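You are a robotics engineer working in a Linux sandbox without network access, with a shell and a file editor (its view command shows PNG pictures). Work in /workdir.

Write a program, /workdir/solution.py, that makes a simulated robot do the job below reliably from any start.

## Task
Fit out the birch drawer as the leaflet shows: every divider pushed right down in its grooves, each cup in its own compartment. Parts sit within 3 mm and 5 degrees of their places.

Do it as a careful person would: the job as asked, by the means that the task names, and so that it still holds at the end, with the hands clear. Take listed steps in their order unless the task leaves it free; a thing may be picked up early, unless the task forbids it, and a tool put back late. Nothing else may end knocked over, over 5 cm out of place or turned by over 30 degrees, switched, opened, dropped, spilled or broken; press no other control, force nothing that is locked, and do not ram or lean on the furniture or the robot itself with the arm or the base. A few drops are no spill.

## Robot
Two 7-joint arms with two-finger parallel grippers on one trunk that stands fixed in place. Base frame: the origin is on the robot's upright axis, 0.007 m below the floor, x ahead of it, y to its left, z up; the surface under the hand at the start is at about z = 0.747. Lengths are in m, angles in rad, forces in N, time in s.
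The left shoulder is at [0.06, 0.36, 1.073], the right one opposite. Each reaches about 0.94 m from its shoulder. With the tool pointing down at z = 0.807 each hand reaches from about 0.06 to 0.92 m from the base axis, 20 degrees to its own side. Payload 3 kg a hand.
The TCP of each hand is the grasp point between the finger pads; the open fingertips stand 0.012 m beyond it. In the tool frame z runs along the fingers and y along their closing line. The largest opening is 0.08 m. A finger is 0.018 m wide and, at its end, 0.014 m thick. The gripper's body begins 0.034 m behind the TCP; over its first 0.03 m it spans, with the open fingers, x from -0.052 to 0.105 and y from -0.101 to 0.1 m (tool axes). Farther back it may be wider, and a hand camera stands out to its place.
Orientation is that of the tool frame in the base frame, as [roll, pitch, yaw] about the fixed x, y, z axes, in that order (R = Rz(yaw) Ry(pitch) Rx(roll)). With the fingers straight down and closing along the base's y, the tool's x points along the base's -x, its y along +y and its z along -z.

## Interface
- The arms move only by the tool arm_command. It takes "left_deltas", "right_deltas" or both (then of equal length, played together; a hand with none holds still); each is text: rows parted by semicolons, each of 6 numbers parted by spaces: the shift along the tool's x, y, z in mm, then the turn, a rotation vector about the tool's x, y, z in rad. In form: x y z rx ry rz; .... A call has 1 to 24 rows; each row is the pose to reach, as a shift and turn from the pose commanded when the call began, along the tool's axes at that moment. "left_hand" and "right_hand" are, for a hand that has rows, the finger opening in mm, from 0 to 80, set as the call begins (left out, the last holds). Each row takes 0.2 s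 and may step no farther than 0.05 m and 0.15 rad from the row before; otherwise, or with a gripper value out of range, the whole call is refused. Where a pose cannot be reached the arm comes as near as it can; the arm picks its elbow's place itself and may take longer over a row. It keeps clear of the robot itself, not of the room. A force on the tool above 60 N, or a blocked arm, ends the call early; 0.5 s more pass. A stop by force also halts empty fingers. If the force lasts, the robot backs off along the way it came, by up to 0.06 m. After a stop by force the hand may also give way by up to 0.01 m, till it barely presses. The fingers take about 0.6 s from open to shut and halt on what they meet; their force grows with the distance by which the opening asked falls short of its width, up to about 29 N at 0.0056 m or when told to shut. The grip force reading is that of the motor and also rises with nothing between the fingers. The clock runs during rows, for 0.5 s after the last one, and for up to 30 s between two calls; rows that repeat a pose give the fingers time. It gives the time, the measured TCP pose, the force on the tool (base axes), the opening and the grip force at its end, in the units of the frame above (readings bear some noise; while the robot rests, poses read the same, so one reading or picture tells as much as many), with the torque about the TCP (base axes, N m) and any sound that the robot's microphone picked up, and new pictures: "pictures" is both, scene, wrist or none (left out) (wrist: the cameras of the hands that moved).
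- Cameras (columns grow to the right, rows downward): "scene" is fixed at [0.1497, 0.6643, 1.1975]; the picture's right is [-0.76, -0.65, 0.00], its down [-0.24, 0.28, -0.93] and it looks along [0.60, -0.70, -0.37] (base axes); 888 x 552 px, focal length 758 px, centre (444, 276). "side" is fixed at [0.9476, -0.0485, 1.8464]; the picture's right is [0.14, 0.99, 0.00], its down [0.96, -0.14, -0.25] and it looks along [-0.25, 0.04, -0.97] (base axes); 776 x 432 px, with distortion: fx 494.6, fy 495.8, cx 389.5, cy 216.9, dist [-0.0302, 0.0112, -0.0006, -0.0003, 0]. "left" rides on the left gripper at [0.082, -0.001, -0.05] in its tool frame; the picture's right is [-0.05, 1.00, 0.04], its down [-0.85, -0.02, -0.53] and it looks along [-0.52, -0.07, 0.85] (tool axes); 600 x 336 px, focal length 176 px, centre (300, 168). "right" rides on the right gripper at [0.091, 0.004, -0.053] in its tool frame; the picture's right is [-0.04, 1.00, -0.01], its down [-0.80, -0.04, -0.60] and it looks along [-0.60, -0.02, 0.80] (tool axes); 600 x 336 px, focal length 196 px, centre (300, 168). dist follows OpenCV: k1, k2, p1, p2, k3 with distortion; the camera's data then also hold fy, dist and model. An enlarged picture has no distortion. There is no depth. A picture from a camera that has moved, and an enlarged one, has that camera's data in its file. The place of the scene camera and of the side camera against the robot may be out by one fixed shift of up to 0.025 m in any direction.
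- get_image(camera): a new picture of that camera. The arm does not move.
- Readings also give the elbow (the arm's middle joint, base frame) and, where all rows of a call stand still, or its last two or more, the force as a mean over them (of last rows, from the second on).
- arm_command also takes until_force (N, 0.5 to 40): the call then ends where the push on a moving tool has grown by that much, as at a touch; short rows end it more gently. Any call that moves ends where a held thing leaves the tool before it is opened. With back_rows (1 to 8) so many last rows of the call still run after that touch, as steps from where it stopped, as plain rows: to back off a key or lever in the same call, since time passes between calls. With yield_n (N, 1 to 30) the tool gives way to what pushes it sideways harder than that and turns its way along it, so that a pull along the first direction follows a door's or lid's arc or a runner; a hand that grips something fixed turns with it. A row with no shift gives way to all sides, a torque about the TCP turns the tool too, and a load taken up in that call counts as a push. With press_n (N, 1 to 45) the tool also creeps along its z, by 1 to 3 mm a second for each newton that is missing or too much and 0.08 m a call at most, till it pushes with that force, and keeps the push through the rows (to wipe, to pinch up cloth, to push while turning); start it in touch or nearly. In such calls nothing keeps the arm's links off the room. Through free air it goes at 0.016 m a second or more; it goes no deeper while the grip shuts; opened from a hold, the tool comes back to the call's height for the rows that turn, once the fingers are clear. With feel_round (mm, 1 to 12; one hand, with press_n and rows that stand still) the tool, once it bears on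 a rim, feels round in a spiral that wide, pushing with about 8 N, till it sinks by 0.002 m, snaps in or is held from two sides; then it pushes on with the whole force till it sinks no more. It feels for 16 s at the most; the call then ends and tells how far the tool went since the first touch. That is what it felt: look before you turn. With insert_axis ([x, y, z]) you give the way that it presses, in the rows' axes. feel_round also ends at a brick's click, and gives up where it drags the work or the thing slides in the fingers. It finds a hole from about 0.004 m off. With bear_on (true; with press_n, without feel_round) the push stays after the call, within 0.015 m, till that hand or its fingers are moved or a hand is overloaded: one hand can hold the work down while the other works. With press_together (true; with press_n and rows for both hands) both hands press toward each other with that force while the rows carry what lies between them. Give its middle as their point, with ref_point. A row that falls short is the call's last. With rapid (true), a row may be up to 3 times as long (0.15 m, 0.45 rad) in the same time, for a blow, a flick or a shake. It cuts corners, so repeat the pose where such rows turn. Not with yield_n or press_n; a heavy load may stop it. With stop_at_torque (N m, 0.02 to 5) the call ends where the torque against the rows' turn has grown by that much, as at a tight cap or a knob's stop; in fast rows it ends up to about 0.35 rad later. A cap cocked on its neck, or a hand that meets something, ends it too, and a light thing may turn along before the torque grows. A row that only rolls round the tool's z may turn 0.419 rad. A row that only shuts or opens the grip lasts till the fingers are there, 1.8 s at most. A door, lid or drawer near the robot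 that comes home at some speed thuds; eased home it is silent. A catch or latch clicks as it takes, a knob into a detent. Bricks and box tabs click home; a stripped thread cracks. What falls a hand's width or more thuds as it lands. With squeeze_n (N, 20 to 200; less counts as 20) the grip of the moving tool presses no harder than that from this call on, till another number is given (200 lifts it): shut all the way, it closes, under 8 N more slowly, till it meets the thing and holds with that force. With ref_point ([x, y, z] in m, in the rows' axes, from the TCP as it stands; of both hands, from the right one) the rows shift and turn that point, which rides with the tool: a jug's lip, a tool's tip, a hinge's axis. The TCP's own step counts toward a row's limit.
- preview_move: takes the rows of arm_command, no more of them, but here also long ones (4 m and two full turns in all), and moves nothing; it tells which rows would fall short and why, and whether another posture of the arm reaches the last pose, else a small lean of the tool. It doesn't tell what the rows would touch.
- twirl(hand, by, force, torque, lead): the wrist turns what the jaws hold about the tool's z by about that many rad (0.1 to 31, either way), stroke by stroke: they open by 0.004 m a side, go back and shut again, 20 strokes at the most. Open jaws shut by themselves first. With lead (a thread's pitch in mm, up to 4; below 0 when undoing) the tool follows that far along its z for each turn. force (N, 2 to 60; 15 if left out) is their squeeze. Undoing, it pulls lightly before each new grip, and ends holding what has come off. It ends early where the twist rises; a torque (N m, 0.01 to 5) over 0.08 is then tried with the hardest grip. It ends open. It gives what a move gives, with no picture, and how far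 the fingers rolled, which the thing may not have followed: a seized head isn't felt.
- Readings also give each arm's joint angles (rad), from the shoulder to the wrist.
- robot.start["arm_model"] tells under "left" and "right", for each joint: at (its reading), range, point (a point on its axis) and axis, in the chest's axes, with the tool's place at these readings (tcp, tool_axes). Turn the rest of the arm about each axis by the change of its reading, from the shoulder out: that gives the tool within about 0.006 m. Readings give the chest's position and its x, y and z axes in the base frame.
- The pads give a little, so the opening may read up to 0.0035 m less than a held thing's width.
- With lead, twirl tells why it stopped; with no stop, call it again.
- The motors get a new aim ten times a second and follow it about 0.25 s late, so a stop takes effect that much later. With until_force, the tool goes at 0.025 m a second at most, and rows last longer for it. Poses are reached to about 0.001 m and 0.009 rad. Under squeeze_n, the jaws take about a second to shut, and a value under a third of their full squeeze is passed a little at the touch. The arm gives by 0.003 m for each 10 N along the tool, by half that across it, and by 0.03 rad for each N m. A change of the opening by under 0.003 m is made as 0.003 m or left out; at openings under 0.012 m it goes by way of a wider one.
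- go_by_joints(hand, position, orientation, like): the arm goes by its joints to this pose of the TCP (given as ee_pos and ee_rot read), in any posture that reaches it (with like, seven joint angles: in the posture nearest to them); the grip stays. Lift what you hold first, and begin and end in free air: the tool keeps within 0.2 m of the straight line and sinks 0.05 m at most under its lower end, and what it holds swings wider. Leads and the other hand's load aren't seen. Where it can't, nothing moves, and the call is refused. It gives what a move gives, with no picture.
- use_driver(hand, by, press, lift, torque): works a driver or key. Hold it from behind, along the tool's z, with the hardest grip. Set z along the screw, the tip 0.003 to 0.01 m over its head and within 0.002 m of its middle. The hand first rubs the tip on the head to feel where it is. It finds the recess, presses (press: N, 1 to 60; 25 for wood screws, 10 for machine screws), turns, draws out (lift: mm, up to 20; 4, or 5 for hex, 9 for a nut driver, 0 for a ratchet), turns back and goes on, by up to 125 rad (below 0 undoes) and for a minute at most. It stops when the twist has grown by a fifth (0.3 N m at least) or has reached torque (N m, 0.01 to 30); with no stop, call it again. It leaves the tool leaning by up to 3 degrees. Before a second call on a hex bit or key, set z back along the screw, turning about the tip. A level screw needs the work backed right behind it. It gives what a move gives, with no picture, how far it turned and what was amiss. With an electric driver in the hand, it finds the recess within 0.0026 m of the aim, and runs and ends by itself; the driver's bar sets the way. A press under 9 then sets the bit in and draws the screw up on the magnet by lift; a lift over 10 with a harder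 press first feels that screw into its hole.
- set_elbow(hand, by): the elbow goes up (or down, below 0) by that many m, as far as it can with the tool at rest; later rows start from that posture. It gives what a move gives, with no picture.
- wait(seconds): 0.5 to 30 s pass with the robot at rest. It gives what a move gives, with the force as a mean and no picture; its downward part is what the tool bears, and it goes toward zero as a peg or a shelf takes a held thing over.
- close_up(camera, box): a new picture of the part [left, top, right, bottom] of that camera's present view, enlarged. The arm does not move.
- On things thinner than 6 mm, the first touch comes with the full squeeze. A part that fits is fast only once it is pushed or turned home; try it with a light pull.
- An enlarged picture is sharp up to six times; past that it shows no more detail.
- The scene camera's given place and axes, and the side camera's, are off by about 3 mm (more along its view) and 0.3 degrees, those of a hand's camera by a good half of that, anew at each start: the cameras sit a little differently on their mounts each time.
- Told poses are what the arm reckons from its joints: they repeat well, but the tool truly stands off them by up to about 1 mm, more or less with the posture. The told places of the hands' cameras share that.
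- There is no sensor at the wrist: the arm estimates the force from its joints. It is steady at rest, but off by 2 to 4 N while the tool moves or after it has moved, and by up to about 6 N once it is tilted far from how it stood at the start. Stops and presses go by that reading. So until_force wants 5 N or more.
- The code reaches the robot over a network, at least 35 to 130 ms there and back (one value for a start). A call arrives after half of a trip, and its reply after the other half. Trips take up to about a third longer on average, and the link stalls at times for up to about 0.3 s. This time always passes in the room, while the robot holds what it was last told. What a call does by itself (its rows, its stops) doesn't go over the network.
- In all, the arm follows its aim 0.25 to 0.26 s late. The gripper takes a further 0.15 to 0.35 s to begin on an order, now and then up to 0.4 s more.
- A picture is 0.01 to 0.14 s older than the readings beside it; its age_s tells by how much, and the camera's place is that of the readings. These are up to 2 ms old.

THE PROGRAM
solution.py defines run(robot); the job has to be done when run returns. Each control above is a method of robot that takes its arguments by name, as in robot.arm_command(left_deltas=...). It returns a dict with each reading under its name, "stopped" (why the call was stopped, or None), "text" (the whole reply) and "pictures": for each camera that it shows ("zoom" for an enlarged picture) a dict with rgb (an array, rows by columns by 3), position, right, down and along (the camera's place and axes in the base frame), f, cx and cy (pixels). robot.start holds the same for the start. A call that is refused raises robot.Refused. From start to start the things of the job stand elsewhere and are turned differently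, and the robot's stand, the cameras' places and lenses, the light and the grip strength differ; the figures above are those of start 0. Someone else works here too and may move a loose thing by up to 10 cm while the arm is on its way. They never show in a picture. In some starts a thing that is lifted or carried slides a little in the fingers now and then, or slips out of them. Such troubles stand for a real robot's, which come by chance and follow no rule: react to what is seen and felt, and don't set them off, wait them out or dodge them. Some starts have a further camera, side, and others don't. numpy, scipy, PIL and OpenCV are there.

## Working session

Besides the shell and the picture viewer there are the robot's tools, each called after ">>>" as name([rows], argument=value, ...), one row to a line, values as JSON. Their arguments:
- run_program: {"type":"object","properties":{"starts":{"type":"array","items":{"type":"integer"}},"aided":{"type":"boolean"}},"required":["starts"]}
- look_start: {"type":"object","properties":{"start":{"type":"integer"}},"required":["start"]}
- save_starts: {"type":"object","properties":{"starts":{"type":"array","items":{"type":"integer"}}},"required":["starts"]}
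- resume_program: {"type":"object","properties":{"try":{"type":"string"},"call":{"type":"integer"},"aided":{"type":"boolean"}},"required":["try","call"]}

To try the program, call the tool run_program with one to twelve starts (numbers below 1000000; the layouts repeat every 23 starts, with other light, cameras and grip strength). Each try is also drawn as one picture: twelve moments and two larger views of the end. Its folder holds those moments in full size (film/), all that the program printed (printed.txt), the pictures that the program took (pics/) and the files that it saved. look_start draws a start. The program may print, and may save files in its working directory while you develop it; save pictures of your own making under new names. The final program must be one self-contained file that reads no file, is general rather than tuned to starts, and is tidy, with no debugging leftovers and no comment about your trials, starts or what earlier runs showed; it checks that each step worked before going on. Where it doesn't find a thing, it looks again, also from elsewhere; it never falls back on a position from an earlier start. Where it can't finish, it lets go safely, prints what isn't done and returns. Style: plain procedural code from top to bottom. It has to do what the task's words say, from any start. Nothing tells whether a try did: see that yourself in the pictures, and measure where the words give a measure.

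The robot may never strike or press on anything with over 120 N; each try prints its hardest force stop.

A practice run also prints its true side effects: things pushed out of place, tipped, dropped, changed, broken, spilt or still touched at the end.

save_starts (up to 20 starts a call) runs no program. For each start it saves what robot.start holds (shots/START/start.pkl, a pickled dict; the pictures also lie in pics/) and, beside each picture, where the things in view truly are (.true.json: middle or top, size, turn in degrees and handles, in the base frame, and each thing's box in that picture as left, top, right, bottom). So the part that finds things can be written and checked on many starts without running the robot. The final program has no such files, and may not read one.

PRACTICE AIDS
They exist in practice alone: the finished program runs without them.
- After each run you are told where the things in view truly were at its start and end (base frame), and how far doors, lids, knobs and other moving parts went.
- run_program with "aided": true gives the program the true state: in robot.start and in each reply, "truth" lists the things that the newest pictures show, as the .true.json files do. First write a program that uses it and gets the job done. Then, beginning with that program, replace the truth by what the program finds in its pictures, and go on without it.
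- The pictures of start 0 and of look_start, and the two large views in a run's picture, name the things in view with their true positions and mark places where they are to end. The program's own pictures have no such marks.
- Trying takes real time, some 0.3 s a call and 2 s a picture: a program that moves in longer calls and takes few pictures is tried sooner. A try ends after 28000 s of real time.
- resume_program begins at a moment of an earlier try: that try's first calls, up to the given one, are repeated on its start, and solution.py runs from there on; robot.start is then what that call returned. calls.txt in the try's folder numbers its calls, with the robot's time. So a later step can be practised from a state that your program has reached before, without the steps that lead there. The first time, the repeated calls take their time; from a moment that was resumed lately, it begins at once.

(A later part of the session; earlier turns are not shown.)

```bash
cd /workdir; cat src/40_plan.py src/80_setup.py
```

```text
# ---------------------------------------------------------------- planning

def box_points(boxes, spacing=0.011):
    points = []
    for low, high in boxes:
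        axes = [np.linspace(a, b, int(np.ceil((b - a) / spacing)) + 1) for a, b in zip(low, high)]
        points.append(np.stack(np.meshgrid(*axes), -1).reshape(-1, 3))
    return np.concatenate(points)


def hand_points(hand, width):
    """Points all over the parts of the hand and its camera that could meet something."""
    body = [[[-0.018, -0.101, -0.032], [0.018, 0.101, -0.032]], [[-0.029, -0.103, -0.056], [0.029, 0.103, -0.056]],
            [[-0.053, -0.016, -0.08], [-0.032, 0.016, -0.043]]]
    body += [[[-0.02, y, -0.095], [0.02, y, -0.05]] for y in (-0.104, 0.104)]
    camera = carry(S['camera'][hand]['mount'], box_points([[[-0.015, -0.015, -0.028], [0.015, 0.015, 0]]]))
    return np.concatenate([box_points(body), box_points(finger_boxes(width)), camera])


def distances(points, solids, most):
    """How far each point keeps from the solids, up to `most`; below 0 inside them."""
    least = np.full(len(points), float(most))
    for T, boxes in solids:
        local, (low, high) = T[:3, :3].T @ points.T + inv(T)[:3, 3:], boxes.transpose(1, 2, 0)[..., None]
        near = np.maximum(low.min(1) - local, local - high.max(1)).max(0) < most
        local = local.compress(near, 1)[:, None]
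        least[near] = np.minimum(least[near], np.maximum(low - local, local - high).max(0).min(0))
    return least


def clearance(points, solids, most=None):
    """How far the points keep from the solids: up to `most` or else their height over the table."""
    return distances(points, solids, most or points[:, 2].min() - S['table']).min()


def fitted():
    return [thing for thing in S['things'] if 'place' in thing]


def loose():
    return [thing for thing in S['things'] if 'place' not in thing]


def others(thing):
    return [S['drawer'], S['leaflet']] + [each for each in S['things'] if each is not thing]


def solids_but(thing):
    return [solid(each) for each in others(thing)]


def choices(*values):
    return [grid.ravel() for grid in np.meshgrid(*values)]


def both_ways(values):
    return np.union1d(values, np.negative(values))


def tip_depth(pitch):
    """How far the fingertips' lowest corner lies under the TCP."""
    return 0.0105 * np.cos(pitch) + 0.009 * abs(np.sin(pitch))


# A set of grips is: their costs, the width between the pads, the tool in the thing's axes
# as the fingers shut, and the tool in these axes once the thing hangs free between the pads.

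def edge_grips(kind, depths=(0.01, 0.005, 0.001), rolled=True):
    """Grips on a board's faces, over its upper edge."""
    rolls = np.arange(17) / 20 if kind == 'rail' else np.arange(5) / 10
    offset, depth, yaw, pitch, roll = choices(both_ways(GRIP_OFFSETS[kind]), depths, [0, np.pi], np.arange(-9, 10) / 10, both_ways(rolls * rolled))
    at = np.c_[offset * S['scale'] * np.cos(yaw), np.zeros(len(yaw)), HEIGHT * S['scale'] - depth]
    cost = 50 * abs(offset + 0.002) + 4 * abs(pitch) + 15 * abs(roll) + 30 * np.maximum(abs(roll) - 0.4, 0) + (0.01 - depth) ** 2 * 25000
    return cost, THICK * S['scale'], pose(at, tool_axes(yaw, pitch, roll)), pose(at, tool_axes(yaw, pitch))


def flat_grips(kind, plain=False):
    """Grips on the long edges of a lying board; the cheapest leave room for the other hand."""
    pitches = np.arange(-8, 17 if kind == 'short' else 9) / 10
    ways = ([0.007], both_ways([0, 0.3, 0.6]), [0]) if plain else ([0.012, 0.007, 0.005, 0.0035], pitches, both_ways([0, 0.1, 0.2]))
    offset, yaw, depth, pitch, roll = choices(both_ways(GRIP_OFFSETS[kind][:5]), [0, np.pi], *ways)
    height = (THICK - HEIGHT / 2 * abs(roll)) * S['scale'] - depth + tip_depth(pitch)
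    at = np.c_[offset * S['scale'] * np.cos(yaw), np.zeros(len(yaw)), height]
    cost = 50 * abs(offset - (0.022 if kind == 'short' else 0.058)) + 4 * abs(pitch - (0.7 if kind == 'short' else 0))
    cost += 15 * abs(roll) + np.interp(depth, [0.0035, 0.007, 0.012], [4.2, 0, 1])
    return cost, HEIGHT * S['scale'], *(inv(laid_down(kind)) @ pose(at, tool_axes(yaw, pitch, lean)) for lean in (roll, 0))


def lengthwise_grips():
    """Grips on the ends of a short board that lies or leans between dividers; the hand sinks the last bit by touch."""
    level = choices([0], [0, 0.12, -0.12], np.arange(-3, 4) / 50, np.arange(5) / 1000, [0, 0.01, -0.01])
    steep = choices(np.arange(-8, 9) / 5, [0, 0.12, -0.12], [0, 0.1, -0.1], [0.01], [0])
    pitch, skew, roll, depth, across = np.tile(np.hstack([level, steep]), 2)
    yaw = np.repeat([np.pi / 2, -np.pi / 2], len(pitch) // 2)
    at = np.c_[0 * yaw, across + 0.018 * np.sin(pitch) * np.sin(yaw), THICK * S['scale'] - depth + tip_depth(pitch)]
    poses = pose(at, tool_axes(yaw + skew, pitch, roll)), pose(at, tool_axes(yaw, pitch)) @ pose(0.004 * UP)
    cost = 1200 * np.maximum(0.004 - depth, 0) + 40 * abs(roll) + 50 * abs(across) + 12 * abs(skew)
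    return cost, LENGTH['short'] * S['scale'], *(inv(laid_down('short')) @ T for T in poses)


def rim_grips(most):
    """Grips on a cup's wall, pitched by no more than `most`."""
    angle, yaw, pitch = choices(np.radians(np.arange(0, 360, 15)), [-np.pi / 2, np.pi / 2], both_ways(np.arange(0, most + 0.01, 0.1)))
    at = np.c_[np.c_[np.cos(angle), np.sin(angle)] * (CUP_RADIUS - CUP_WALL / 2), np.full(len(angle), CUP_HEIGHT - 0.002)]
    grip = pose(at * S['scale'], tool_axes(angle + yaw, pitch))
    return 4 * abs(pitch), CUP_WALL + 0.001, grip, grip


def body_grips():
    """Grips round the outside of a cup, from above, from the side and from below."""
    yaw, pitch = choices(np.radians(np.arange(0, 360, 15)), np.arange(-24, 25) / 10)
    height = np.interp(abs(pitch), [1.0, np.pi - 1.0], [CUP_HEIGHT - 0.013, 0.013]) * S['scale']
    grip = pose(height[:, None] * UP, tool_axes(yaw, pitch)) @ pose(-0.003 * UP)
    return 2 * abs(pitch), 2 * CUP_RADIUS * S['scale'], grip, grip


def end_grips():
    """Grips on the rim and the bottom of a lying cup."""
    angle, yaw = choices(np.radians(np.arange(0, 360, 10)), [0, np.pi])
    grip = pose(np.zeros((len(angle), 3)), turn(angle[:, None] * UP)) @ inv(laid_down('cup'))
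    grip = grip @ pose(np.tile(UP * 1.7 * CUP_RADIUS * S['scale'], (len(yaw), 1)), tool_axes(yaw))
    return np.zeros(len(yaw)), CUP_HEIGHT * S['scale'], grip, grip


def alike(thing, goal):
    """The poses in which a thing looks as it does at the goal; the long rail is swung round only high in the air."""
    poses = [goal @ upright(0, 0, 0, angle) for angle in np.radians(np.arange(0, 360, 15 if thing['kind'] == 'cup' else 180))]
    free = thing['kind'] != 'rail' or thing['T'][2, 3] > carrying_height()
    return [T for T in poses if free or T[:3, 0] @ thing['T'][:3, 0] >= 0]


def strain(hand, T):
    """A cost for a stretched arm, a wound-up or bent-back wrist, a steeply leaning tool and a near wall; endless out of reach."""
    _, distance, roll = posture(hand, T)
    excess = [distance - 0.68, abs(roll - ROLL_MIDDLE[hand]) - 2.3, -0.1 - bend(hand, T), T[..., 2, 2] + 0.7, 0.05 - wall_room(T)]
    return np.where(reaches(hand, T), 0.2 * abs(roll) + np.tensordot([30, 2, 20, 10, 60], np.maximum(excess, 0), 1), np.inf)


def crowding(hand, T):
    return np.where(norm(T[..., :2, 3] - parked(other(hand))[:2, 3], axis=-1) < 0.28, np.inf, 0)


def best_plan(thing, grips, goals, limit, T=None):
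    """The cheapest way, under the limit, to take a thing (as if it were at T) and to bring it to one of the goals,
    unless these are None. None if there is no way."""
    kind, around = thing['kind'], solids_but(thing)
    ends = np.reshape([end for goal in goals or [] for end in alike(thing, goal)], (-1, 4, 4))
    costs, span, closings, holds = grips
    starts, best = (thing['T'] if T is None else T) @ closings, None
    widths = np.minimum(span + TAKING_PLAY[kind] + 0.025 * norm((closings - holds)[:, :3, 1], axis=1) * (span < 0.02), 0.08).round(4)
    margin = 0.0003 if span > 0.06 and kind == 'short' else 0.002
    for hand in HANDS:
        body = cache(partial(hand_points, hand))
        cost = costs + strain(hand, starts) / 2 + crowding(hand, starts)
        for failed in S['failed']:
            cost += 6 * ((norm(starts[:, :3, 3] - failed[:3, 3], axis=1) < 0.011) & (starts[:, :3, 0] @ failed[:3, 0] > 0.9))
        for i in np.argsort(cost):
            if cost[i] >= limit:
                break
            points = carry(starts[i], body(widths[i]))
            if points[:, 2].min() < S['table'] + 0.001 or any(clearance(points, [each], 0.01) < margin for each in around):
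                continue
            plan = {'hand': hand, 'span': span, 'width': widths[i], 'grip': closings[i], 'hold': holds[i]}
            if goals is None:
                limit, best = cost[i], dict(plan, cost=cost[i])
            stops = ends @ holds[i]
            ending = np.where(reaches(hand, stops, STRETCH - 0.02), strain(hand, stops) + crowding(hand, stops), np.inf)
            for k in np.argsort(ending):
                if cost[i] + ending[k] < limit and clearance(carry(stops[k], body(span + LEAVING_PLAY[kind])), around) > 0.0025:
                    limit, best = cost[i] + ending[k], dict(plan, goal=ends[k], cost=cost[i] + ending[k])
    return best


def rest_places(thing, lying=False):
    """Free places on the table, in front of the drawer, where a thing can be stood or laid and taken afresh."""
    farthest = min(corners('drawer', S['drawer']['T'])[:, 0].min() - (0.115 if lying else 0.06), 0.47)
    spots = [upright(max(x, NEAREST), y, S['table'], np.pi / 2) for y in (0, 0.08, -0.08, 0.16, -0.16, 0.24, -0.24) for x in (farthest, 0.36)]
    points = box_points(shape(thing['kind'])[1])
    spots = [T for T in spots if clearance(carry(T, points), solids_but(thing), 0.05) > 0.04]
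    return [T @ upright(0, 0, 0, yaw) @ laid_down(thing['kind']) for T in spots for yaw in (0, np.pi)] if lying else spots


def resting_costs(hand, places, grip):
    places = np.reshape(places, (-1, 4, 4))
    return strain(hand, places @ grip) + crowding(hand, places @ grip) + 8 * abs(places[:, 1, 3])


def passing(giver, thing):
    """How the other hand can take over a board that is held flat: the board's pose in the air,
    its pose in the giver's hand, and the taker's grip. None if there is no room for both hands."""
    kind, taker = thing['kind'], other(giver)
    yaw, pitch, roll, y = choices(np.radians(np.arange(0, 360, 15)), both_ways([0, 0.4 * (kind == 'short')]), [0.6, 0.8, 1.0], [-0.08, 0, 0.08])
    airs = pose(np.c_[0 * y + 0.52, y, 0 * y + S['table'] + 0.21], Rotation.from_euler('ZYX', np.c_[yaw, pitch, roll]).as_matrix())
    costs, span, grips, _ = edge_grips(kind, [0.01], False)
    places = [T @ upright(0, 0, 0, yaw) for T in rest_places(thing) for yaw in (0, np.pi)]
    costs += [resting_costs(taker, places, grip).min(initial=np.inf) for grip in grips]
    widths = {giver: thing['span'] + LEAVING_PLAY[kind], taker: span + 0.016}
    points = {hand: hand_points(hand, widths[hand]) for hand in HANDS}
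    least, best = np.inf, None
    for held in (thing['held'], flipped(kind, thing['held'], 1)):
        for cost, grip in zip(costs, grips):
            tools = {giver: inv(held), taker: grip}
            room = min(clearance(carry(tools[hand], points[hand]), [(tools[other(hand)], hand_boxes(widths[other(hand)]))], 0.05) for hand in HANDS)
            if room < 0.006:
                continue
            apart = abs(carry(tools[giver], -0.07 * UP)[0] - carry(grip, -0.07 * UP)[0])
            total = cost / 2 + 5 * abs(pitch) - 50 * min(room, 0.025) - 60 * min(apart, 0.11) - 0.5 * airs[:, :3, 0] @ (tool(giver) @ held)[:3, 0]
            for hand in HANDS:
                T = airs @ tools[hand]
                arm, _, wound = posture(hand, T)
                crossing = 0.12 - side_of(hand) * (arm + S['shoulder'][hand])[:, 1]
                total += strain(hand, T) + 0.5 * abs(wound - ROLL_MIDDLE[hand]) + np.maximum(0.35 - bend(hand, T), 0) * 5 + np.maximum(crossing, 0) * 30
            if total.min() < least:
                least, best = total.min(), (airs[total.argmin()], held, grip)
    return best


def leaflet():
    """The leaflet's steps: name, kind and place in the drawer's axes."""
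    steps = [('rail', 'rail', RAIL_X, 0, np.pi / 2)]
    steps += [('grooved divider', 'grooved', GROOVED_X, COLUMN * k, 0) for k in (1.5, 0.5, -0.5, -1.5)]
    steps += [('back divider', 'short', BACK_X, COLUMN * k, 0) for k in (1.5, 0.5, -0.5)]
    steps += [('cross divider', 'short', GROOVED_X + ROW * row, COLUMN * k, np.pi / 2) for row, k in ((0, 2), (1, 1), (-1, -1), (0, -2))]
    steps += [(name, 'cup', BACK_X, COLUMN * k, 0) for name, k in (('white cup', 2), ('blue cup', 1), ('red cup', 0))]
    return [(name, kind, upright(*np.array([x, y, FLOOR]) * S['scale'], yaw)) for name, kind, x, y, yaw in steps]


def set_up(robot):
    start = robot.start
    chest = pose(start['chest position'], np.array(start['chest axes']).T)
    S.clear()
    S.update(robot=robot, reading=start, shoulder={}, aim={}, trust={}, overloads={}, camera={}, things=[], failed=[], dragged=[],
             hues={}, typical={}, table=TABLE, random=np.random.default_rng(0), home=np.zeros(3), wall=np.array([0, 1, 0, 10]))
    for hand in HANDS:
        picture = start['pictures'][hand]
        mount = inv(tool(hand)) @ eye_of(picture)
        S['camera'][hand] = {'told': mount, 'mount': mount, 'f': picture['f'], 'size': np.array(picture['rgb'].shape[1::-1], float),
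                             'centre': np.array([picture['cx'], picture['cy']])}
        S['shoulder'][hand] = carry(chest, start['arm_model'][hand]['point'][0])
        S['aim'][hand], S['trust'][hand], S['overloads'][hand] = tool(hand), 2, 0
```

```bash
cd /workdir; sed -n 1,290p src/50_work.py
```

```text
# ---------------------------------------------------------------- handling

def need(condition, trouble='the arm could not go on'):
    if not condition:
        raise Setback(trouble)


def carrying_height():
    return S['table'] + 0.15


def holds(hand, span):
    return max(span - 0.005, 0.001) < opening(hand) < span + 0.005


def set_fingers(hand, width):
    send(hand, [S['aim'][hand]] * 5, width=width, touching=True)


def relocate(views, thing, play):
    """Fits a resting thing anew, within `play` of where it was. True if it is there."""
    kind, T, solids = thing['kind'], thing['T'], solids_but(thing)
    T = best_shift(views, *shape(kind), T, lattice([play, play, 0], play / 12) @ T[:3, :3], solids)[1]
    T, share = refit(views, kind, T, play, solids)
    log('   relocate', kind, mm(thing['T'], T), '%.2f' % share)
    thing['T'] = T
    return share > 0.35


def take(thing, plan):
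    """Takes a thing up. False if, seen from near by, it is a cup that lies the other way round."""
    hand, back = plan['hand'], -0.04 * (thing['T'] @ plan['hold'])[:3, 2]
    park(other(hand))
    S['failed'].append(thing['T'] @ plan['grip'])
    need(travel(hand, shifted(thing['T'] @ plan['grip'], back + UP * 0.04), carrying_height(), width=plan['width'], rest=2))
    views = [snap(hand, corners(thing['kind'], thing['T'], 0.01))]
    need(relocate(views, thing, 0.006), 'the part is not where it was')
    if wrong_end_up(views, thing['kind'], thing['T']):
        thing['T'] = flipped('cup', thing['T'], 0)
        return False
    goal = thing['T'] @ pose(plan['hold'][:3, 3], plan['grip'][:3, :3])
    move(hand, shifted(goal, back), goal, until_force=8)
    log('   at', mm(goal, tool(hand)), S['reading'][hand + '_force']) if plan['span'] > 0.02 else 0
    need(norm(gap(goal, tool(hand))[0]) < 0.004, 'the hand met something')
    set_fingers(hand, 0)
    log('   shut', opening(hand), S['reading'][hand + '_grip_force'])
    if not holds(hand, plan['span']):
        set_fingers(hand, plan['width'])
        raise Setback('the fingers missed the part')
    thing.update(held=inv(plan['hold']), hand=hand, span=plan['span'])
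    if not move(hand, shifted(goal, UP * 0.025), until_force=25):
        move(hand, goal, until_force=8)
        let_go(hand, thing)
        raise Setback('the part did not come up')
    S['failed'].pop()
    return True


def let_go(hand, thing):
    set_fingers(hand, thing['span'] + LEAVING_PLAY[thing['kind']])
    del thing['held']


def lift(hand, height=0.08):
    return move(hand, shifted(S['aim'][hand], UP * height), step=0.02, rest=2)


def set_down(hand, thing, place):
    goal = place @ inv(thing['held'])
    need(travel(hand, shifted(goal, UP * 0.03), carrying_height()))
    need(holds(hand, thing['span']), 'the part slipped out')
    if move(hand, shifted(goal, UP * 0.003), until_force=8):
        move(hand, shifted(goal, -UP * 0.001), step=0.001, until_force=6, touching=True)
    log('   down', mm(goal, tool(hand)))
    thing['T'] = place
    let_go(hand, thing)
    lift(hand)


def put_away(hand, thing):
    """Stands a held thing on a free place, or else lays it there."""
    grip, points = inv(thing['held']), hand_points(hand, thing['span'] + LEAVING_PLAY[thing['kind']])
    for lying in (False, True):
        places = [T for place in rest_places(thing, lying) for T in alike(thing, place)]
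        costs = resting_costs(hand, places, grip)
        for i in np.argsort(costs):
            if costs[i] < np.inf and clearance(carry(places[i] @ grip, points), solids_but(thing)) > 0.002:
                return set_down(hand, thing, places[i])
    raise Setback('there is no room to put the part down')


def stand_up(giver, thing):
    """Passes a board that is held flat to the other hand, which stands it on the table."""
    taker, way = other(giver), passing(giver, thing)
    if way is None:
        return put_away(giver, thing)
    air, held, grip = way
    goal, span = air @ grip, THICK * S['scale']
    log('   pass', air[:3, 3], air[:3, 0], air[:3, 2], grip[:3, 3], 'pitch %.2f' % np.arcsin(grip[2, 0]))
    before = shifted(goal, 0.04 * (air[:3, 2] - goal[:3, 2]))
    need(travel(giver, air @ inv(held), carrying_height()))
    need(holds(giver, thing['span']), 'the part slipped out')
    need(travel(taker, shifted(before, [0, 0.08 * side_of(taker), 0]), carrying_height(), width=span + 0.016))
    if move(taker, before, goal, step=0.01, rest=1):
        set_fingers(taker, 0)
    if not holds(taker, span):
        set_fingers(taker, span + 0.016)
        move(taker, before, step=0.01)
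        raise Setback('the other hand did not get the part')
    let_go(giver, thing)
    thing.update(T=air, held=inv(grip), hand=taker, span=span)
    away = shifted(S['aim'][giver], 0.04 * (air[:3, 1] - S['aim'][giver][:3, 2]))
    need(move(giver, away, shifted(away, [0, 0.08 * side_of(giver), 0]), step=0.015))
    park(giver)
    put_away(taker, thing)


def drag_ways(thing):
    """Free shifts for a lying board: first those after which it can be taken best, then those that give it more room."""
    kind, T, around = thing['kind'], thing['T'], solids_but(thing)
    points, sets, ways = carry(T, box_points(shape(kind)[1])), [flat_grips(kind, True)] + [lengthwise_grips()] * (kind == 'short'), []
    middle, tight = points.mean(0), min(clearance(points, around, 1), 0) - 0.0015
    for yaw in yaw_of(S['drawer']['T']) + np.radians(np.arange(0, 360, 15)):
        step, ease = turn(UP * yaw) @ [0.002 if in_drawer(kind, T) else 0.015, 0, 0], [0]
        if any(norm(middle - start) < 0.3 * norm(tried) and step @ tried > 0.7 * norm(step) * norm(tried) for start, tried in S['dragged']):
            continue
        for shift in np.outer(np.arange(1, 0.13 / norm(step)), step):
            if (middle + shift)[0] < NEAREST or abs(middle + shift - S['home'])[1] > max(abs(middle - S['home'])[1], 0.4):
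                break
            if clearance(points + shift, around, 0.01) < tight:
                break
            plans = filter(None, (best_plan(thing, grips, None, 12, shifted(T, shift)) for grips in sets))
            ease.append(next((2 - plan['cost'] / 12 for plan in plans), 0))
            gain = np.subtract(*(clearance(points + UP * 0.01 + way, around, 0.09) for way in (shift, 0)))
            if ease[-1] or gain > 0.01:
                ways.append((sum(ease[-2:]) + gain - 0.1 * norm(shift), shift - step / 2 * bool(ease[-2])))
    return middle, [shift for _, shift in sorted(ways, key=lambda way: -way[0])]


def drag(thing):
    """Slides a lying board, under the fingertips, to where it has more room. False if there is no way to."""
    middle, shifts = drag_ways(thing)
    along, across = thing['T'][:3, 0], np.cross(UP, thing['T'][:3, 0])
    if in_drawer(thing['kind'], thing['T']):
        width, ways = 0, ([0, 0.01, -0.01], [0, 90, 180, 270], [0, 0.2, -0.2], np.arange(-2, 3) / 25)
    else:
        width, ways = min(LENGTH[thing['kind']] / 4, 0.06) * (abs(along[2]) < 0.05), ([0], [90, 270], np.arange(-4, 5) / 5, [0])
    offset, aside, yaw, pitch, roll = choices(both_ways([0, 0.08, 0.16, 0.24]), *ways)
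    tops = middle + np.c_[offset * LENGTH[thing['kind']], aside, THICK / 2 + tip_depth(pitch)] @ [along, across, UP]
    touches = pose(tops, tool_axes(np.radians(yaw) + yaw_of(thing['T']), pitch, roll))
    for shift in shifts:
        costs = np.array([sum(strain(hand, T) + crowding(hand, T) for T in (touches, pose(shift) @ touches)) for hand in HANDS])
        costs += 20 * abs(offset) + 100 * abs(aside) + 4 * abs(pitch) + 10 * abs(roll)
        for which, i in zip(*np.unravel_index(np.argsort(costs, axis=None)[:np.isfinite(costs).sum()], costs.shape)):
            hand, touch = HANDS[which], touches[i]
            body = carry(touch, hand_points(hand, width)) + UP * 0.004
            if all(clearance(body + shift * share, solids_but(thing)) > 0.002 for share in (0, 1, 0.5)):
                log('drag', hand, shift, offset[i], yaw[i], pitch[i], roll[i])
                S['dragged'].append((middle, shift))
                park(other(hand))
                need(travel(hand, shifted(touch, UP * 0.05), carrying_height(), width=width, rest=2))
                move(hand, shifted(touch, -UP * 0.003), until_force=8, touching=True)
                log('   touch', mm(touch, tool(hand)))
                pressing = at_height(touch, tool(hand)[2, 3] - 0.002)
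                move(hand, pressing, rest=1, touching=True)
                move(hand, shifted(pressing, shift), until_force=15, touching=True)
                log('   dragged', mm(shifted(touch, shift), tool(hand)), S['reading'][hand + '_force'])
                lift(hand)
                return True
    return False


def tipped(place, half, lead, trail):
    """A board's pose with its lower corners at +half and -half shifted by lead and trail from their seats."""
    lead, trail = np.array(lead), np.array(trail)
    return place @ pose((lead + trail) / 2, turn(np.cross([0.5 / half, 0, 0], lead - trail)))


def seats(kind, place):
    """For the ends at +x and -x of a board: the middle of the groove's floor, and the groove's height."""
    scale, found = S['scale'], []
    for end in (1, -1):
        point = carry(S['drawer']['T'] @ place, [end * LENGTH[kind] / 2 * scale, 0, 0])
        seat = (point, (DRAWER_HEIGHT - FLOOR) * scale)
        for host in fitted():
            if host['kind'] in ('rail', 'grooved'):
                local = carry(inv(S['drawer']['T'] @ host['place']), point)
                if abs(local[1]) < THICK / 2 and abs(local[0]) < LENGTH[host['kind']] / 2 * scale:
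                    seat = (carry(host['T'], local), HEIGHT * scale)
        found.append(seat)
    return found


def measure_drawer(views):
    """Fits the drawer anew, and in it the dividers that have grooves."""
    before = S['drawer']['T']
    solids = [solid(thing) for thing in S['things']]
    T = best_shift(views, *shape('drawer'), before, lattice([0.008, 0.008, 0], 0.0006), solids)[1]
    T, _, share = fit_edges(views, *shape('drawer'), T, [0.003, 0.003, 0.002, 0.003, 0.003, 0.02, 0], reach=4.0, solids=solids)
    log('   drawer', mm(before, T), '%.2f' % share)
    need(share > 0.55, 'the drawer is not where it was')
    move_drawer_to(T)
    for thing in fitted():
        if thing['kind'] in ('rail', 'grooved'):
            thing['T'] = fit_edges(views, *shape(thing['kind']), thing['T'], [0.0005, 0.0005, 0, 0, 0, 0.003, 0],
                                   solids=solids_but(thing))[0]


def register(views):
    """Corrects the place of the camera that took these views by how they show the drawer."""
    drawer = S['drawer']
    edges = np.concatenate([carry(inv(drawer['T']) @ thing['T'], shape(thing['kind'])[0])
                            for thing in [drawer] + fitted() if thing['kind'] in ('drawer', 'rail', 'grooved')])
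    boxes, solids = shape('drawer')[1], [solid(thing) for thing in S['things']]
    across = lattice([0.006, 0.006, 0], 0.0004) @ (inv(drawer['T']) @ views[0]['eye'])[:3, :3].T
    T = best_shift(views, edges, boxes, drawer['T'], across, solids)[1]
    T, _, share = fit_edges(views, edges, boxes, T, [0.001] * 3 + [0.002] * 3 + [0], solids=solids)
    log('   register', mm(drawer['T'], T), '%.2f' % share)
    for view in views:
        view['eye'] = drawer['T'] @ inv(T) @ view['eye']


def side_views(hand, thing):
    """The idle hand's views of a thing and of the drawer under it, the nearer end first."""
    T, kind = thing['T'], thing['kind']
    points = corners(kind, T, 0.012)
    points = np.concatenate([points + UP * 0.005, np.c_[points[:, :2], np.full(8, S['table'] + 0.04)]])
    near = carry(inv(T), points)[:, 0] * (inv(T) @ tool(other(hand)))[0, 3] > 0
    views = [snap(other(hand), part, 5.0) for part in ([points[near], points[~near]] if kind == 'rail' else [points])]
    for view in views:
        view['blinds'].append((tool(hand), hand_boxes(opening(hand))))
    register(views)
    return views


def measure_part(thing, own, side, play):
    """Fits a part anew: across by the working hand's views, if any, along and in height by the idle hand's. True if it is seen."""
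    edges, boxes = shape(thing['kind'])
    solids = solids_but(thing)
    turns = np.arange(-round(play / 0.001), round(play / 0.001) + 1) * 0.001 / edges[..., 0].max()
    middle = pose(UP * 0.03)
    T = max((best_shift(side, edges, boxes, thing['T'] @ pose(UP * 0.03, turn([0, angle, 0])) @ inv(middle),
                        lattice([play, 0, play], 0.0006), solids) for angle in turns), key=lambda trial: trial[0])[1]
    if thing['kind'] == 'cup':
        T, _, share = fit_edges(own + side, edges, boxes, T, [0.003, 0.003, 0.003, 0.05, 0.05, 0, 0], reach=5.0, solids=solids)
    else:
        T = fit_edges(own, edges, boxes, T, [0, 0.0004, 0, 0.002, 0, 0.004, 0], solids=solids)[0]
        T, _, share = fit_edges(side, edges, boxes, T, [0.002, 0, 0.002, 0, 0.02, 0, 0], solids=solids)
        if len(side) > 1:
            T = best_shift(side[:1], edges, boxes, T, lattice([0.003, 0, 0], 0.0001), solids)[1]
    log('   part', mm(thing['T'], T), '%.2f' % share)
    if share > 0.4:
        thing['T'] = T
    return share > 0.4


def measure_held(hand, thing, own):
    """Finds how a thing sits in the fingers."""
    need(holds(hand, thing['span']), 'the part slipped out')
    T = own[0]['tool'] if own else tool(hand)
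    thing['T'] = T @ thing['held']
    side = side_views(hand, thing)
    need(measure_part(thing, own, side, 0.007) or measure_part(thing, own, side, 0.02), 'the part is not seen in the fingers')
    thing['held'] = inv(T) @ thing['T']


def hover(hand, thing, place):
    """Holds a thing over its place, with the idle hand looking on, and measures both."""
    goal = shifted(S['drawer']['T'] @ place, UP * ((DRAWER_HEIGHT - FLOOR) * S['scale'] + 0.018))
    need(travel(hand, goal @ inv(thing['held']), carrying_height()))
    watch(other(hand), goal)
    thing['T'] = tool(hand) @ thing['held']
    own = [snap(hand)]
    measure_drawer(own)
    measure_held(hand, thing, own)


def push_down(hand, goal):
    """Pushes on, bit by bit, till the tool is at the goal or bears as much as it may; then eases off."""
    for _ in range(30):
        way = tool(hand)[2, 3] - goal[2, 3]
        stride = min(max(way, 0) + 0.003, (HARDEST_PUSH - norm(S['reading'][hand + '_force'])) / ARM_STIFFNESS)
        if stride < 0.001 or not move(hand, at_height(goal, S['aim'][hand][2, 3] - stride), step=0.0025, rest=1, touching=True):
            break
        if way < 0.0015:
            break
    log('   pushed', _, mm(goal, tool(hand)), S['reading'][hand + '_force'])
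    move(hand, at_height(goal, tool(hand)[2, 3]), step=0.006, rest=1, touching=True)
```

```bash
cd /workdir; sed -n 290,560p src/50_work.py
```

```text
    move(hand, at_height(goal, tool(hand)[2, 3]), step=0.006, rest=1, touching=True)


def enter_grooves(hand, thing, place, scope):
    """Feels first one end of a board, then the other, into its groove, and slides it down. True if it went in."""
    half = LENGTH[thing['kind']] / 2 * S['scale']
    ends = np.array([[half, 0, 0], [-half, 0, 0]])
    (front, front_height), (back, back_height) = seats(thing['kind'], place)
    goal = S['drawer']['T'] @ place
    goal = tipped(goal, half, *(carry(inv(goal), [front, back]) - ends))
    log('   seat', mm(S['drawer']['T'] @ place, goal), 'span %.1f' % ((norm(front - back) - 2 * half) * 1000))
    sways = scope * (0.001 + 0.013 * half) * np.array([0] + [1, 1, -1, -1] * 3 + [0])
    depths, nudge = np.linspace(-0.001, 0.0035, len(sways)), scope * 0.0014
    if back_height > front_height:
        half = -half
    high, low = max(front_height, back_height), min(front_height, back_height)
    raised = max(high, low + 0.006)

    def at(along, lead, trail, lead_sway=0.0, trail_sway=0.0):
        along *= np.sign(half)
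        return tipped(goal, half, [along, lead_sway, min(lead, trail)], [along, trail_sway, trail]) @ inv(thing['held'])

    need(move(hand, at(-nudge, high + 0.002, raised + 0.002), rest=1))
    log('   A', ends_at(goal, hand, thing, half, high, low))
    lead_down = [at(-nudge, high - depth, raised - depth, lead_sway=sway) for sway, depth in zip(sways, depths)]
    lead_in = [at(along, high - depths[-1], raised - depths[-1], lead_sway=sway / 2)
               for sway, along in zip(sways[5:], np.linspace(-nudge, nudge, 9))]
    need(move(hand, *lead_down, *lead_in, touching=True))
    log('   B', ends_at(goal, hand, thing, half, high, low))
    trail_down = [at(nudge, high - depths[-1], low - depth, trail_sway=sway) for sway, depth in zip(sways, depths)]
    need(move(hand, at(nudge, high - depths[-1], low + 0.0025), *trail_down, at(nudge / 2, high, low - 0.005), touching=True))
    log('   D', ends_at(goal, hand, thing, half, high, low))
    measure_held(hand, thing, [])
    log('   D2', ends_at(goal, hand, thing, half, high, low))
    if carry(inv(goal) @ thing['T'], ends)[:, 2].max() > low - 0.002:
        log('MISSED THE GROOVE')
        return False
    move(hand, at(0, high, low - 0.008), at(0, high, 0), step=0.004, until_force=12, touching=True)
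    log('   depth %.1f' % ((inv(goal) @ tool(hand) @ thing['held'])[2, 3] * 1000))
    push_down(hand, at(0, high, 0))
    thing['T'] = tool(hand) @ thing['held']
    return True


def press(hand, thing, goal, along, depth):
    """With the shut fingertips, that far along from a board's middle, pushes it towards the goal by that depth at most.
    True if it is felt to be right down there."""
    yaw, pitch = choices([0, np.pi], np.arange(-8, 9) / 10)
    top = carry(goal, [along, 0, HEIGHT * S['scale']])
    seated = pose(top + UP * (tip_depth(pitch)[:, None] + 0.0018), tool_axes(yaw_of(goal) + yaw, pitch))
    blocked = np.array([clearance(carry(T, hand_points(hand, 0)), solids_but(thing)) < -0.001 for T in seated])
    costs = strain(hand, seated) + 4 * abs(pitch) - 2 * seated[:, :3, 1] @ tool(hand)[:3, 1] + 100 * blocked
    if costs.min() > 100:
        return False
    seated = seated[costs.argmin()]
    above = at_height(seated, corners(thing['kind'], thing['T'])[:, 2].max() + 0.045)
    need(travel(hand, above, above[2, 3], width=0, rest=3))
    move(hand, seated, step=0.004, until_force=8, touching=True)
    push_down(hand, at_height(seated, max(seated[2, 3], tool(hand)[2, 3] - depth)))
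    felt = tool(hand)[2, 3] - seated[2, 3]
    thing['T'] = shifted(goal, UP * felt)
    log('   felt', along, '%.1f' % (felt * 1000))
    need(move(hand, above, step=0.02, rest=1))
    return felt < 0.0017


def press_home(hand, thing, place):
    """Presses a board that is in its grooves till it is seen and felt to be right down."""
    goal, half = S['drawer']['T'] @ place, LENGTH[thing['kind']] / 2 * S['scale']
    for attempt in range(8):
        views = side_views(hand, thing)
        need(measure_part(thing, [], views, 0.008) or measure_part(thing, [], views, 0.025), 'the divider is not seen in its grooves')
        proud = carry(inv(goal) @ thing['T'], [[half, 0, 0], [-half, 0, 0]])[:, 2]
        log('   proud', proud * 1000)
        if attempt or abs(proud).max() > 0.0015:
            # A tight divider goes down more easily end by end.
            higher = np.copysign(0.6 * half, proud[0] - proud[1])
            press(hand, thing, goal, higher, np.ptp(proud) + 0.004)
            press(hand, thing, goal, -higher, 0.008)
        if press(hand, thing, goal, 0, HEIGHT):
            thing.update(T=goal, place=place)
            return
    raise Stuck('a divider does not go right down')


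def fit_divider(hand, thing, place):
    for scope in (1.0, 1.0, 1.6):
        hover(hand, thing, place)
        if enter_grooves(hand, thing, place, scope):
            let_go(hand, thing)
            need(lift(hand, 0.055))
            return press_home(hand, thing, place)
    raise Setback('the divider did not enter its grooves')


def fit_cup(hand, thing, place):
    hover(hand, thing, place)
    goal = S['drawer']['T'] @ place @ inv(thing['held'])
    need(move(hand, shifted(goal, UP * 0.066), shifted(goal, UP * 0.005), step=0.005, until_force=8), 'the cup met something')
    move(hand, goal, step=0.001, until_force=6, touching=True)
    log('   cup', mm(goal, tool(hand)))
    thing['T'] = S['drawer']['T'] @ place
    let_go(hand, thing)
    lift(hand, 0.06)
    views = [snap(hand)]
    measure_drawer(views)
    need(relocate(views, thing, 0.006), 'the cup is not seen in its compartment')
    log('   cup off', (thing['T'] - S['drawer']['T'] @ place)[:2, 3] * 1000)
    if norm((thing['T'] - S['drawer']['T'] @ place)[:2, 3]) < 0.0018:
        thing['place'] = place


def slid():
    return (S['drawer']['T'][:3, 3] - S['home']) * [1, 1, 0]


def slide_drawer(shift):
    """Takes the drawer by its near wall and slides it over the table."""
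    def grip():
        T = upright(*S['drawer']['T'][:3, 3], wrap(yaw_of(S['drawer']['T']), np.pi))
        return T @ pose(np.array([(WALL - DRAWER_DEPTH) / 2, 0, DRAWER_HEIGHT - 0.012]) * S['scale'], tool_axes(-side_of(hand) * np.pi / 2))

    hand = HANDS[int(S['drawer']['T'][1, 3] < 0)]
    park(other(hand))
    need(travel(hand, shifted(grip(), UP * 0.08), carrying_height(), width=0.04, rest=2))
    measure_drawer([snap(hand)])
    need(move(hand, shifted(grip(), UP * 0.04), grip(), until_force=8), 'the hand met something')
    set_fingers(hand, 0)
    move(hand, shifted(grip(), shift), step=0.005, until_force=25, touching=True)
    set_fingers(hand, 0.04)
    lift(hand)
    follow_drawer(look_down([S['drawer']['T'][:2, 3] + shift[:2] + (0, y) for y in (0.11, -0.11)]))


def pull_drawer():
    """Draws the drawer nearer, which makes room for the hand behind it. False if it is as near as it may come."""
    T = S['drawer']['T']
    way = min(corners('drawer', T)[:, 0].min() - NEAREST - 0.055, 0.08)
    if way < 0.02:
        return False
    log('pull', way)
    points, solids = carry(T, box_points(shape('drawer')[1][:1]) + UP * 0.02), [solid(thing) for thing in loose()]
    shifts = [turn(UP * (wrap(yaw_of(T), np.pi) + angle)) @ [-way, 0, 0] for angle in (0, 0.1, -0.1, 0.2, -0.2, 0.4, -0.4)]
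    slide_drawer(max(shifts, key=lambda shift: clearance(np.r_[points + shift / 2, points + shift], solids, 0.03)))
    return True


def relay_plan(thing, limit):
    """A way to bring a thing to where it can be taken better."""
    kind, standing, lying = thing['kind'], rest_places(thing)[:3], rest_places(thing, True)
    if kind != 'cup':
        ways = [(edge_grips(kind), standing), (flat_grips(kind), None)] + [(lengthwise_grips(), standing + lying)] * (kind == 'short')
    else:
        ways = (rim_grips(0.3), standing), (body_grips(), standing), (body_grips(), lying), (end_grips(), lying), (rim_grips(0.9), standing)
    for grips, places in ways:
        plan = best_plan(thing, grips, places, limit)
        if plan:
            return plan


def relay(thing, limit):
    plan = relay_plan(thing, limit)
    log(thing['name'], 'relay', plan and tell(plan))
    if plan and take(thing, plan):
        if 'goal' in plan:
            set_down(plan['hand'], thing, plan['goal'])
        else:
            stand_up(plan['hand'], thing)
    return bool(plan)


def make_room(thing):
    """Moves the drawer away from a part behind it, or else a lying board away from what hems it in. False if neither can be done."""
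    x, y, _ = thing['T'][:3, 3] - S['drawer']['T'][:3, 3]
    if x > max(0.6 * abs(y), DRAWER_DEPTH / 2) and pull_drawer():
        return True
    if thing['kind'] != 'cup' and (thing['T'][2, 1] > 0.8 or in_drawer(thing['kind'], thing['T'])) and drag(thing):
        survey()
        return True
    return False


def in_grooves(thing, goal):
    ends = np.outer([1, -1], [LENGTH[thing['kind']] / 2 * S['scale'], 0, 0])
    return (abs(carry(inv(goal) @ thing['T'], ends) - ends) < [0.003, 0.002, HEIGHT * S['scale'] - 0.003]).all()


def bring(name, kind, place):
    """Brings a part to its place or, if no grip serves for that, a step nearer to it."""
    parts = sorted((thing for thing in loose() if thing['name'] in (name, kind)), key=lambda thing: thing['T'][0, 3])
    need(parts, 'it is not seen')
    for thing in parts:
        for goal in alike(thing, S['drawer']['T'] @ place):
            if kind != 'cup' and in_grooves(thing, goal):
                hand = HANDS[int(goal[1, 3] < 0)]
                log(name, 'IN GROOVES')
                park(hand)
                watch(other(hand), goal)
                return press_home(hand, thing, inv(S['drawer']['T']) @ goal)
    for thing in parts:
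        if in_drawer(kind, thing['T']) and not (kind == 'cup' and stands(thing['T'])):
            return need(relay(thing, 14) or make_room(thing) or relay(thing, 30), 'there is no way to get it out of the drawer')
        if not stands(thing['T']) and (relay(thing, 14) or make_room(thing)):
            return
    standing = [thing for thing in parts if stands(thing['T'])]
    for thing in standing:
        plan = best_plan(thing, rim_grips(0.3) if kind == 'cup' else edge_grips(kind), [S['drawer']['T'] @ place], 3.5)
        if plan:
            log(name, 'direct', tell(plan))
            if take(thing, plan):
                (fit_cup if kind == 'cup' else fit_divider)(plan['hand'], thing, inv(S['drawer']['T']) @ plan['goal'])
            return park(other(plan['hand']))
    if not any(relay(thing, 14) for thing in standing) and not any(map(make_room, standing)):
        need(any(relay(thing, 30) for thing in parts), 'there is no way to take it')


def free_hands():
    """Puts down whatever is held, and takes both hands out of the way."""
    for thing in S['things']:
        if 'held' in thing and holds(thing['hand'], thing['span']):
            hand = thing['hand']
            park(other(hand))
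            try:
                put_away(hand, thing)
            except Setback:
                if holds(hand, thing['span']):
                    move(hand, at_height(S['aim'][hand], S['table'] + 0.02), until_force=6)
                    let_go(hand, thing)
        thing.pop('held', None)
    for hand in sorted(HANDS, key=lambda hand: tool(hand)[0, 3]):
        if opening(hand) < 0.014:
            set_fingers(hand, 0.02)
        park(hand)


def do_step(name, kind, place):
    count, setbacks = len(fitted()), 0
    for _ in range(20):
        try:
            if len(fitted()) == count:
                bring(name, kind, place)
            elif norm(slid()) > 0.02:
                slide_drawer(-slid())
            else:
                return
        except Setback as setback:
            setbacks += 1
            if setbacks > 7:
                break
            print('%s: %s; looking again.' % (name, setback))
            log('SETBACK', truth_now())
            free_hands()
            survey()
    raise Stuck('the %s could not be fitted' % name)
```

```bash
cd /workdir; cat dev/ln.sh dev/ev.sh dev/cupdrop.py dev/drops.py dev/lanedrop.py dev/probe3.py dev/build.sh; ls runs | tail -30
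```

```text
#!/bin/bash
for s in "$@"; do echo "== $s"; awk '/looking again/{f=1} f' /workdir/runs/$s/printed.txt | awk '!/found/ || $0 !~ / -?[0-9]+ 0 \[/' | grep -E "found|relay|drag|touch|  at |looking again|STUCK|DONE|shut 0\.0[3-9]|shut 0\.00[0-5]" | grep -v REPLY | sed 's/  */ /g; s/; looking again.//' | cut -c1-${W:-100}; done
#!/bin/bash
for r in /workdir/runs/$1_*; do n=$(basename $r); echo "== $n"; W=${W:-150} /workdir/dev/p.sh $n | grep -v -E "FORCE|REPLY None hardest" | grep -E "\] (STUCK|MISSED|REPLY|pull|DONE)|looking again|may not|Error|Traceback|Not done" | sed 's/the commanded pose is now the measured one//; s/out of reach, approached as far as the arm can//' | head -${N:-14}; done

_leaflet, _take2 = leaflet, take
def leaflet(): return _leaflet()[:5] + _leaflet()[12:]
def take(thing, plan):
    ok = _take2(thing, plan); n = len(fitted()); done = DBG.setdefault('early', [])
    if ok and n in EARLY and n not in done: done.append(n); DROP['left'] = DROP['rng'].uniform(0.04, 0.3)
    return ok

_send, _take = send, take
DROP = {'left': None, 'todo': None}
def take(thing, plan):
    if DROP['todo'] is None:
        DROP['rng'] = rng = np.random.default_rng(int(S['robot'].start['pictures']['left']['rgb'].sum()) if 'left' in S['robot'].start['pictures'] else SEED)
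        DROP['todo'] = {k: rng.integers(COUNT[k]) for k in KINDS}
    if not _take(thing, plan): return False
    k = thing['kind']
    if k in DROP['todo']:
        DROP['todo'][k] -= 1
        if DROP['todo'][k] == -1: DROP['left'] = DROP['rng'].uniform(0.04, 0.36)
    return True
def send(hand, poses, width=None, touching=False, **options):
    held = [t for t in S['things'] if 'held' in t and t['hand'] == hand]
    if DROP['left'] is not None and held:
        P = np.array([S['aim'][hand][:3, 3]] + [T[:3, 3] for T in poses])
        way = np.cumsum(norm(np.diff(P, axis=0), axis=1))
        n = int((way < DROP['left']).sum())
        if n == len(poses) and not touching: n = max(n - 4, 0)
        if n < len(poses):
            log('DROP', held[0]['kind'], P[n]); DROP['left'] = None
            if n: _send(hand, poses[:n], touching=True)
            _send(hand, (poses[n:] + poses[-1:] * 4)[:4], width=0.03, touching=True)
            _send(hand, [shifted(S['aim'][hand], UP * 0.03)], touching=True)
            _send(hand, [S['aim'][hand]] * 3, width=0)
            return False
        DROP['left'] -= way[-1]
    return _send(hand, poses, width, touching, **options)
KINDS, SEED = list(COUNT), 1

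_hover = hover
def hover(hand, thing, place):
    n = len(fitted()); done = DBG.setdefault('dropped', [])
    rng = DBG.setdefault('rng', np.random.default_rng(int(S['robot'].start['pictures']['left']['rgb'].sum())))
    if n not in DROPS or n in done: return _hover(hand, thing, place)
    done.append(n); h = hand
    goal = at_height(S['drawer']['T'] @ place @ inv(thing['held']), carrying_height()); start = at_height(S['aim'][h], carrying_height())
    at = pose(np.r_[carry(S['drawer']['T'], [rng.uniform(-0.1, 0.1), rng.uniform(-0.17, 0.17), 0])[:2], carrying_height()], turn(UP * rng.normal(0, 0.4)) @ goal[:3, :3])
    way = (start - at)[:3, 3]; way /= norm(way)
    travel(h, shifted(at, way * 0.06), carrying_height())
    send(h, [shifted(at, way * s) for s in (0.04, 0.01, -0.02, -0.04)], width=0.03)
    raise Setback('DROPPED')

def run(robot):
    set_up(Spy(robot))
    try:
        for h in HANDS:
            come_in(h); calibrate(h)
        wide = find_drawer()
        log('drawer', S['drawer']['T'][:3, 3] * 1000, np.degrees(yaw_of(S['drawer']['T'])), S['scale'] * 404)
        find_wall()
        survey(wide)
        for step in leaflet()[:NSTEPS]:
            do_step(*step)
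        free_hands()
        log('DONE')
    except Stuck as e:
        log('STUCK', e)
    finally:
        r = S['robot'].get_image(camera='scene'); DBG['notes'].append(r.get('truth'))
        dump()
        print(' ' * 2500)
NSTEPS, SURVEYS = 15, 5
def survey(*a, _s=survey):
    DBG['n'] = DBG.get('n', 0) + 1
    if DBG['n'] > SURVEYS: raise Stuck('enough surveys')
    _s(*a)
#!/bin/bash
cd /workdir && cat src/*.py dev/debug.py ${1:-dev/probe3.py} > solution.py && python3 -m pyflakes solution.py 2>/dev/null; python3 -c "import ast;ast.parse(open('/workdir/solution.py').read())"
047_start190
047_start191
047_start192
047_start193
047_start194
047_start195
048_start207
048_start208
048_start209
048_start210
048_start211
049_start212
049_start213
049_start214
049_start215
049_start216
049_start217
050_start218
050_start230
050_start231
050_start232
050_start233
050_start234
051_start53
052_start231
052_start28
052_start53
054_start231
054_start2376
054_start53
```

```bash
cd /workdir; grep -v 'found\|register\|   part\|   drawer\|untwist' runs/050_start232/printed.txt | cut -c1-220 | tail -80
```

```text
[602]    hollow 0 0
[603]    at [ 0.42  0.24  0.14  4.52 -1.66 -0.17] [3.0, -0.2, -1.6]
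[604]    shut 0.0565 34.9
[608] REPLY stopped in row 4 (right hand): the force on the tool changed by as much as was asked; the commanded pose now lies on the row's line, as far along as the tool got stopped in row 4 (right hand): the force on th
[608]    down [ 0.42  0.03 -1.25 -0.19  2.64 -1.65]
[610] white cup relay right cost 1.8 span 58 [-0.61 -2.27 51.  ] pitch -0.90 roll 0.00
[612]    relocate cup [ -0.03   1.33   0.14  24.34 -20.91  -0.07] 0.75
[612]    hollow 0 0
[613]    at [ 0.07  0.54  0.06 -2.96 -3.41  3.38] [3.0, 0.7, -2.3]
[614]    shut 0.0565 35.0
[618] REPLY stopped in row 4 (right hand): the force on the tool changed by as much as was asked; the commanded pose now lies on the row's line, as far along as the tool got stopped in row 4 (right hand): the force on th
[618]    down [ 0.31  0.78 -0.95 -0.79  0.49 -1.54]
[620] white cup relay right cost 1.8 span 58 [-0.61 -2.27 51.  ] pitch -0.90 roll 0.00
[622]    relocate cup [  1.41   0.61   0.32  36.33 -27.29  -0.03] 0.74
[622]    hollow 0 0
[623]    at [-0.    0.18 -0.12  6.42  0.42 -0.79] [2.0, 0.4, -2.7]
[624]    shut 0.0565 35.3
[628] REPLY stopped in row 4 (right hand): the force on the tool changed by as much as was asked; the commanded pose now lies on the row's line, as far along as the tool got stopped in row 4 (right hand): the force on th
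[628]    down [ 0.57  0.23 -1.59  4.21  0.49 -1.54]
[630] white cup relay right cost 1.8 span 58 [-0.61 -2.27 51.  ] pitch -0.90 roll 0.00
[632]    relocate cup [-0.53 -1.51  0.18 -0.73  2.39  0.  ] 0.73
[632]    hollow 0 0
[633]    at [-0.38 -0.05 -0.09 -4.87 -1.87 -0.18] [3.2, 0.7, -2.8]
[634]    shut 0.0565 35.3
[638] REPLY stopped in row 5 (right hand): the force on the tool changed by as much as was asked; the commanded pose now lies on the row's line, as far along as the tool got stopped in row 5 (right hand): the force on th
[638]    down [ 0.88  0.57 -1.49  2.61 -0.72 -1.11]
[640] white cup relay right cost 1.8 span 58 [-0.61 -2.27 51.  ] pitch -0.90 roll 0.00
[642]    relocate cup [  0.69   0.86   0.28  35.66 -23.11  -0.02] 0.74
[642]    hollow 0 0
[643]    at [ 0.28 -0.84  0.14 -5.04  4.03  2.27] [2.1, -1.7, -2.0]
[644]    shut 0.0565 35.1
[648] REPLY stopped in row 5 (right hand): the force on the tool changed by as much as was asked; the commanded pose now lies on the row's line, as far along as the tool got stopped in row 5 (right hand): the force on th
[648]    down [ 0.42 -0.04 -1.4   1.81 -0.54  1.48]
[650] white cup relay right cost 1.8 span 58 [-0.61 -2.27 51.  ] pitch -0.90 roll 0.00
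[652]    relocate cup [ 0.73  0.26  0.49 -4.89  1.27  0.  ] 0.75
[652]    hollow 0 0
[653]    at [ 0.63  0.47 -0.05 -5.99  0.01 -2.47] [3.4, -0.4, -3.4]
[654]    shut 0.0565 35.0
[658]    down [-0.45 -0.07  0.01 -1.79 -0.81  2.24]
[660] white cup relay right cost 1.8 span 58 [-0.61 -2.27 51.  ] pitch -0.90 roll 0.00
[662]    relocate cup [ 0.01  0.78  0.01 25.38 -1.33  0.  ] 0.82
[662]    hollow 0 0
[663]    at [-0.39  0.27 -0.5  -0.82  6.57 -0.17] [3.3, -0.7, -1.1]
[664]    shut 0.0565 35.4
[668]    down [-0.25  0.02 -0.72 -0.58 -4.42  3.55]
[670] white cup relay right cost 1.8 span 58 [-0.61 -2.27 51.  ] pitch -0.90 roll 0.00
[672]    relocate cup [  0.88   0.45   0.51  16.04 -18.21  -0.1 ] 0.79
[672]    hollow 0 0
[673]    at [-0.35 -0.28 -0.18 -2.22  3.65  3.13] [1.4, -0.4, -2.4]
[674]    shut 0.0565 34.6
[678]    down [-0.11  0.04 -0.74  0.61 -2.95  2.36]
[680] white cup relay right cost 1.8 span 58 [-0.61 -2.27 51.  ] pitch -0.90 roll 0.00
[682]    relocate cup [  0.63   0.64   0.59  31.4  -14.57  -0.03] 0.74
[682]    hollow 0 0
[683]    at [-0.08  0.11  0.34  3.88  1.76 -2.92] [2.8, 0.0, -0.8]
[684]    shut 0.0565 35.3
[688] REPLY stopped in row 4 (right hand): the force on the tool changed by as much as was asked; the commanded pose now lies on the row's line, as far along as the tool got stopped in row 4 (right hand): the force on th
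[688]    down [ 0.44  0.35 -1.26 -0.99 -0.98 -0.35]
[690] white cup relay right cost 1.8 span 58 [-0.61 -2.27 51.  ] pitch -0.90 roll 0.00
[692]    relocate cup [  0.82   0.68  -0.    24.67 -15.16  -0.03] 0.80
[692]    hollow 0 0
[693]    at [-0.09  0.05 -0.61 -4.19  3.1  -1.94] [1.7, 0.1, -2.1]
[694]    shut 0.0565 35.5
[698] REPLY stopped in row 5 (right hand): the force on the tool changed by as much as was asked; the commanded pose now lies on the row's line, as far along as the tool got stopped in row 5 (right hand): the force on th
[698]    down [ 0.26  0.34 -0.88  3.81 -2.44  0.84]
[700] white cup relay right cost 1.8 span 58 [-0.61 -2.27 51.  ] pitch -0.90 roll 0.00
[702]    relocate cup [ -1.98   1.9   -0.06 -11.72 -10.84   0.01] 0.79
[702]    hollow 0 0
[703]    at [ 0.52 -0.29  0.18 -3.15 -3.54  2.14] [3.5, 1.2, -1.4]
[704]    shut 0.057 35.3
[708]    down [-0.69 -0.17  0.31  3.81  1.35  2.13]
[710] white cup relay right cost 1.8 span 58 [-0.61 -2.27 51.  ] pitch -0.90 roll 0.00
[712]    relocate cup [-8.79  3.62  0.46  5.85  4.45 -0.12] 0.60
[712]    hollow 0 0
[713]    at [-0.34  0.4  -0.53  3.34 -0.51  3.79] [3.6, -1.0, -0.5]
[714]    shut 0.0565 35.3
[718] REPLY stopped in row 4 (right hand): the force on the tool changed by as much as was asked; the commanded pose now lies on the row's line, as far along as the tool got stopped in row 4 (right hand): the force on th
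[718]    down [ 0.91  0.38 -1.54  1.81 -0.54  1.48]
[720] STUCK the white cup could not be fitted
                                                                                                                                                                                                                            
```

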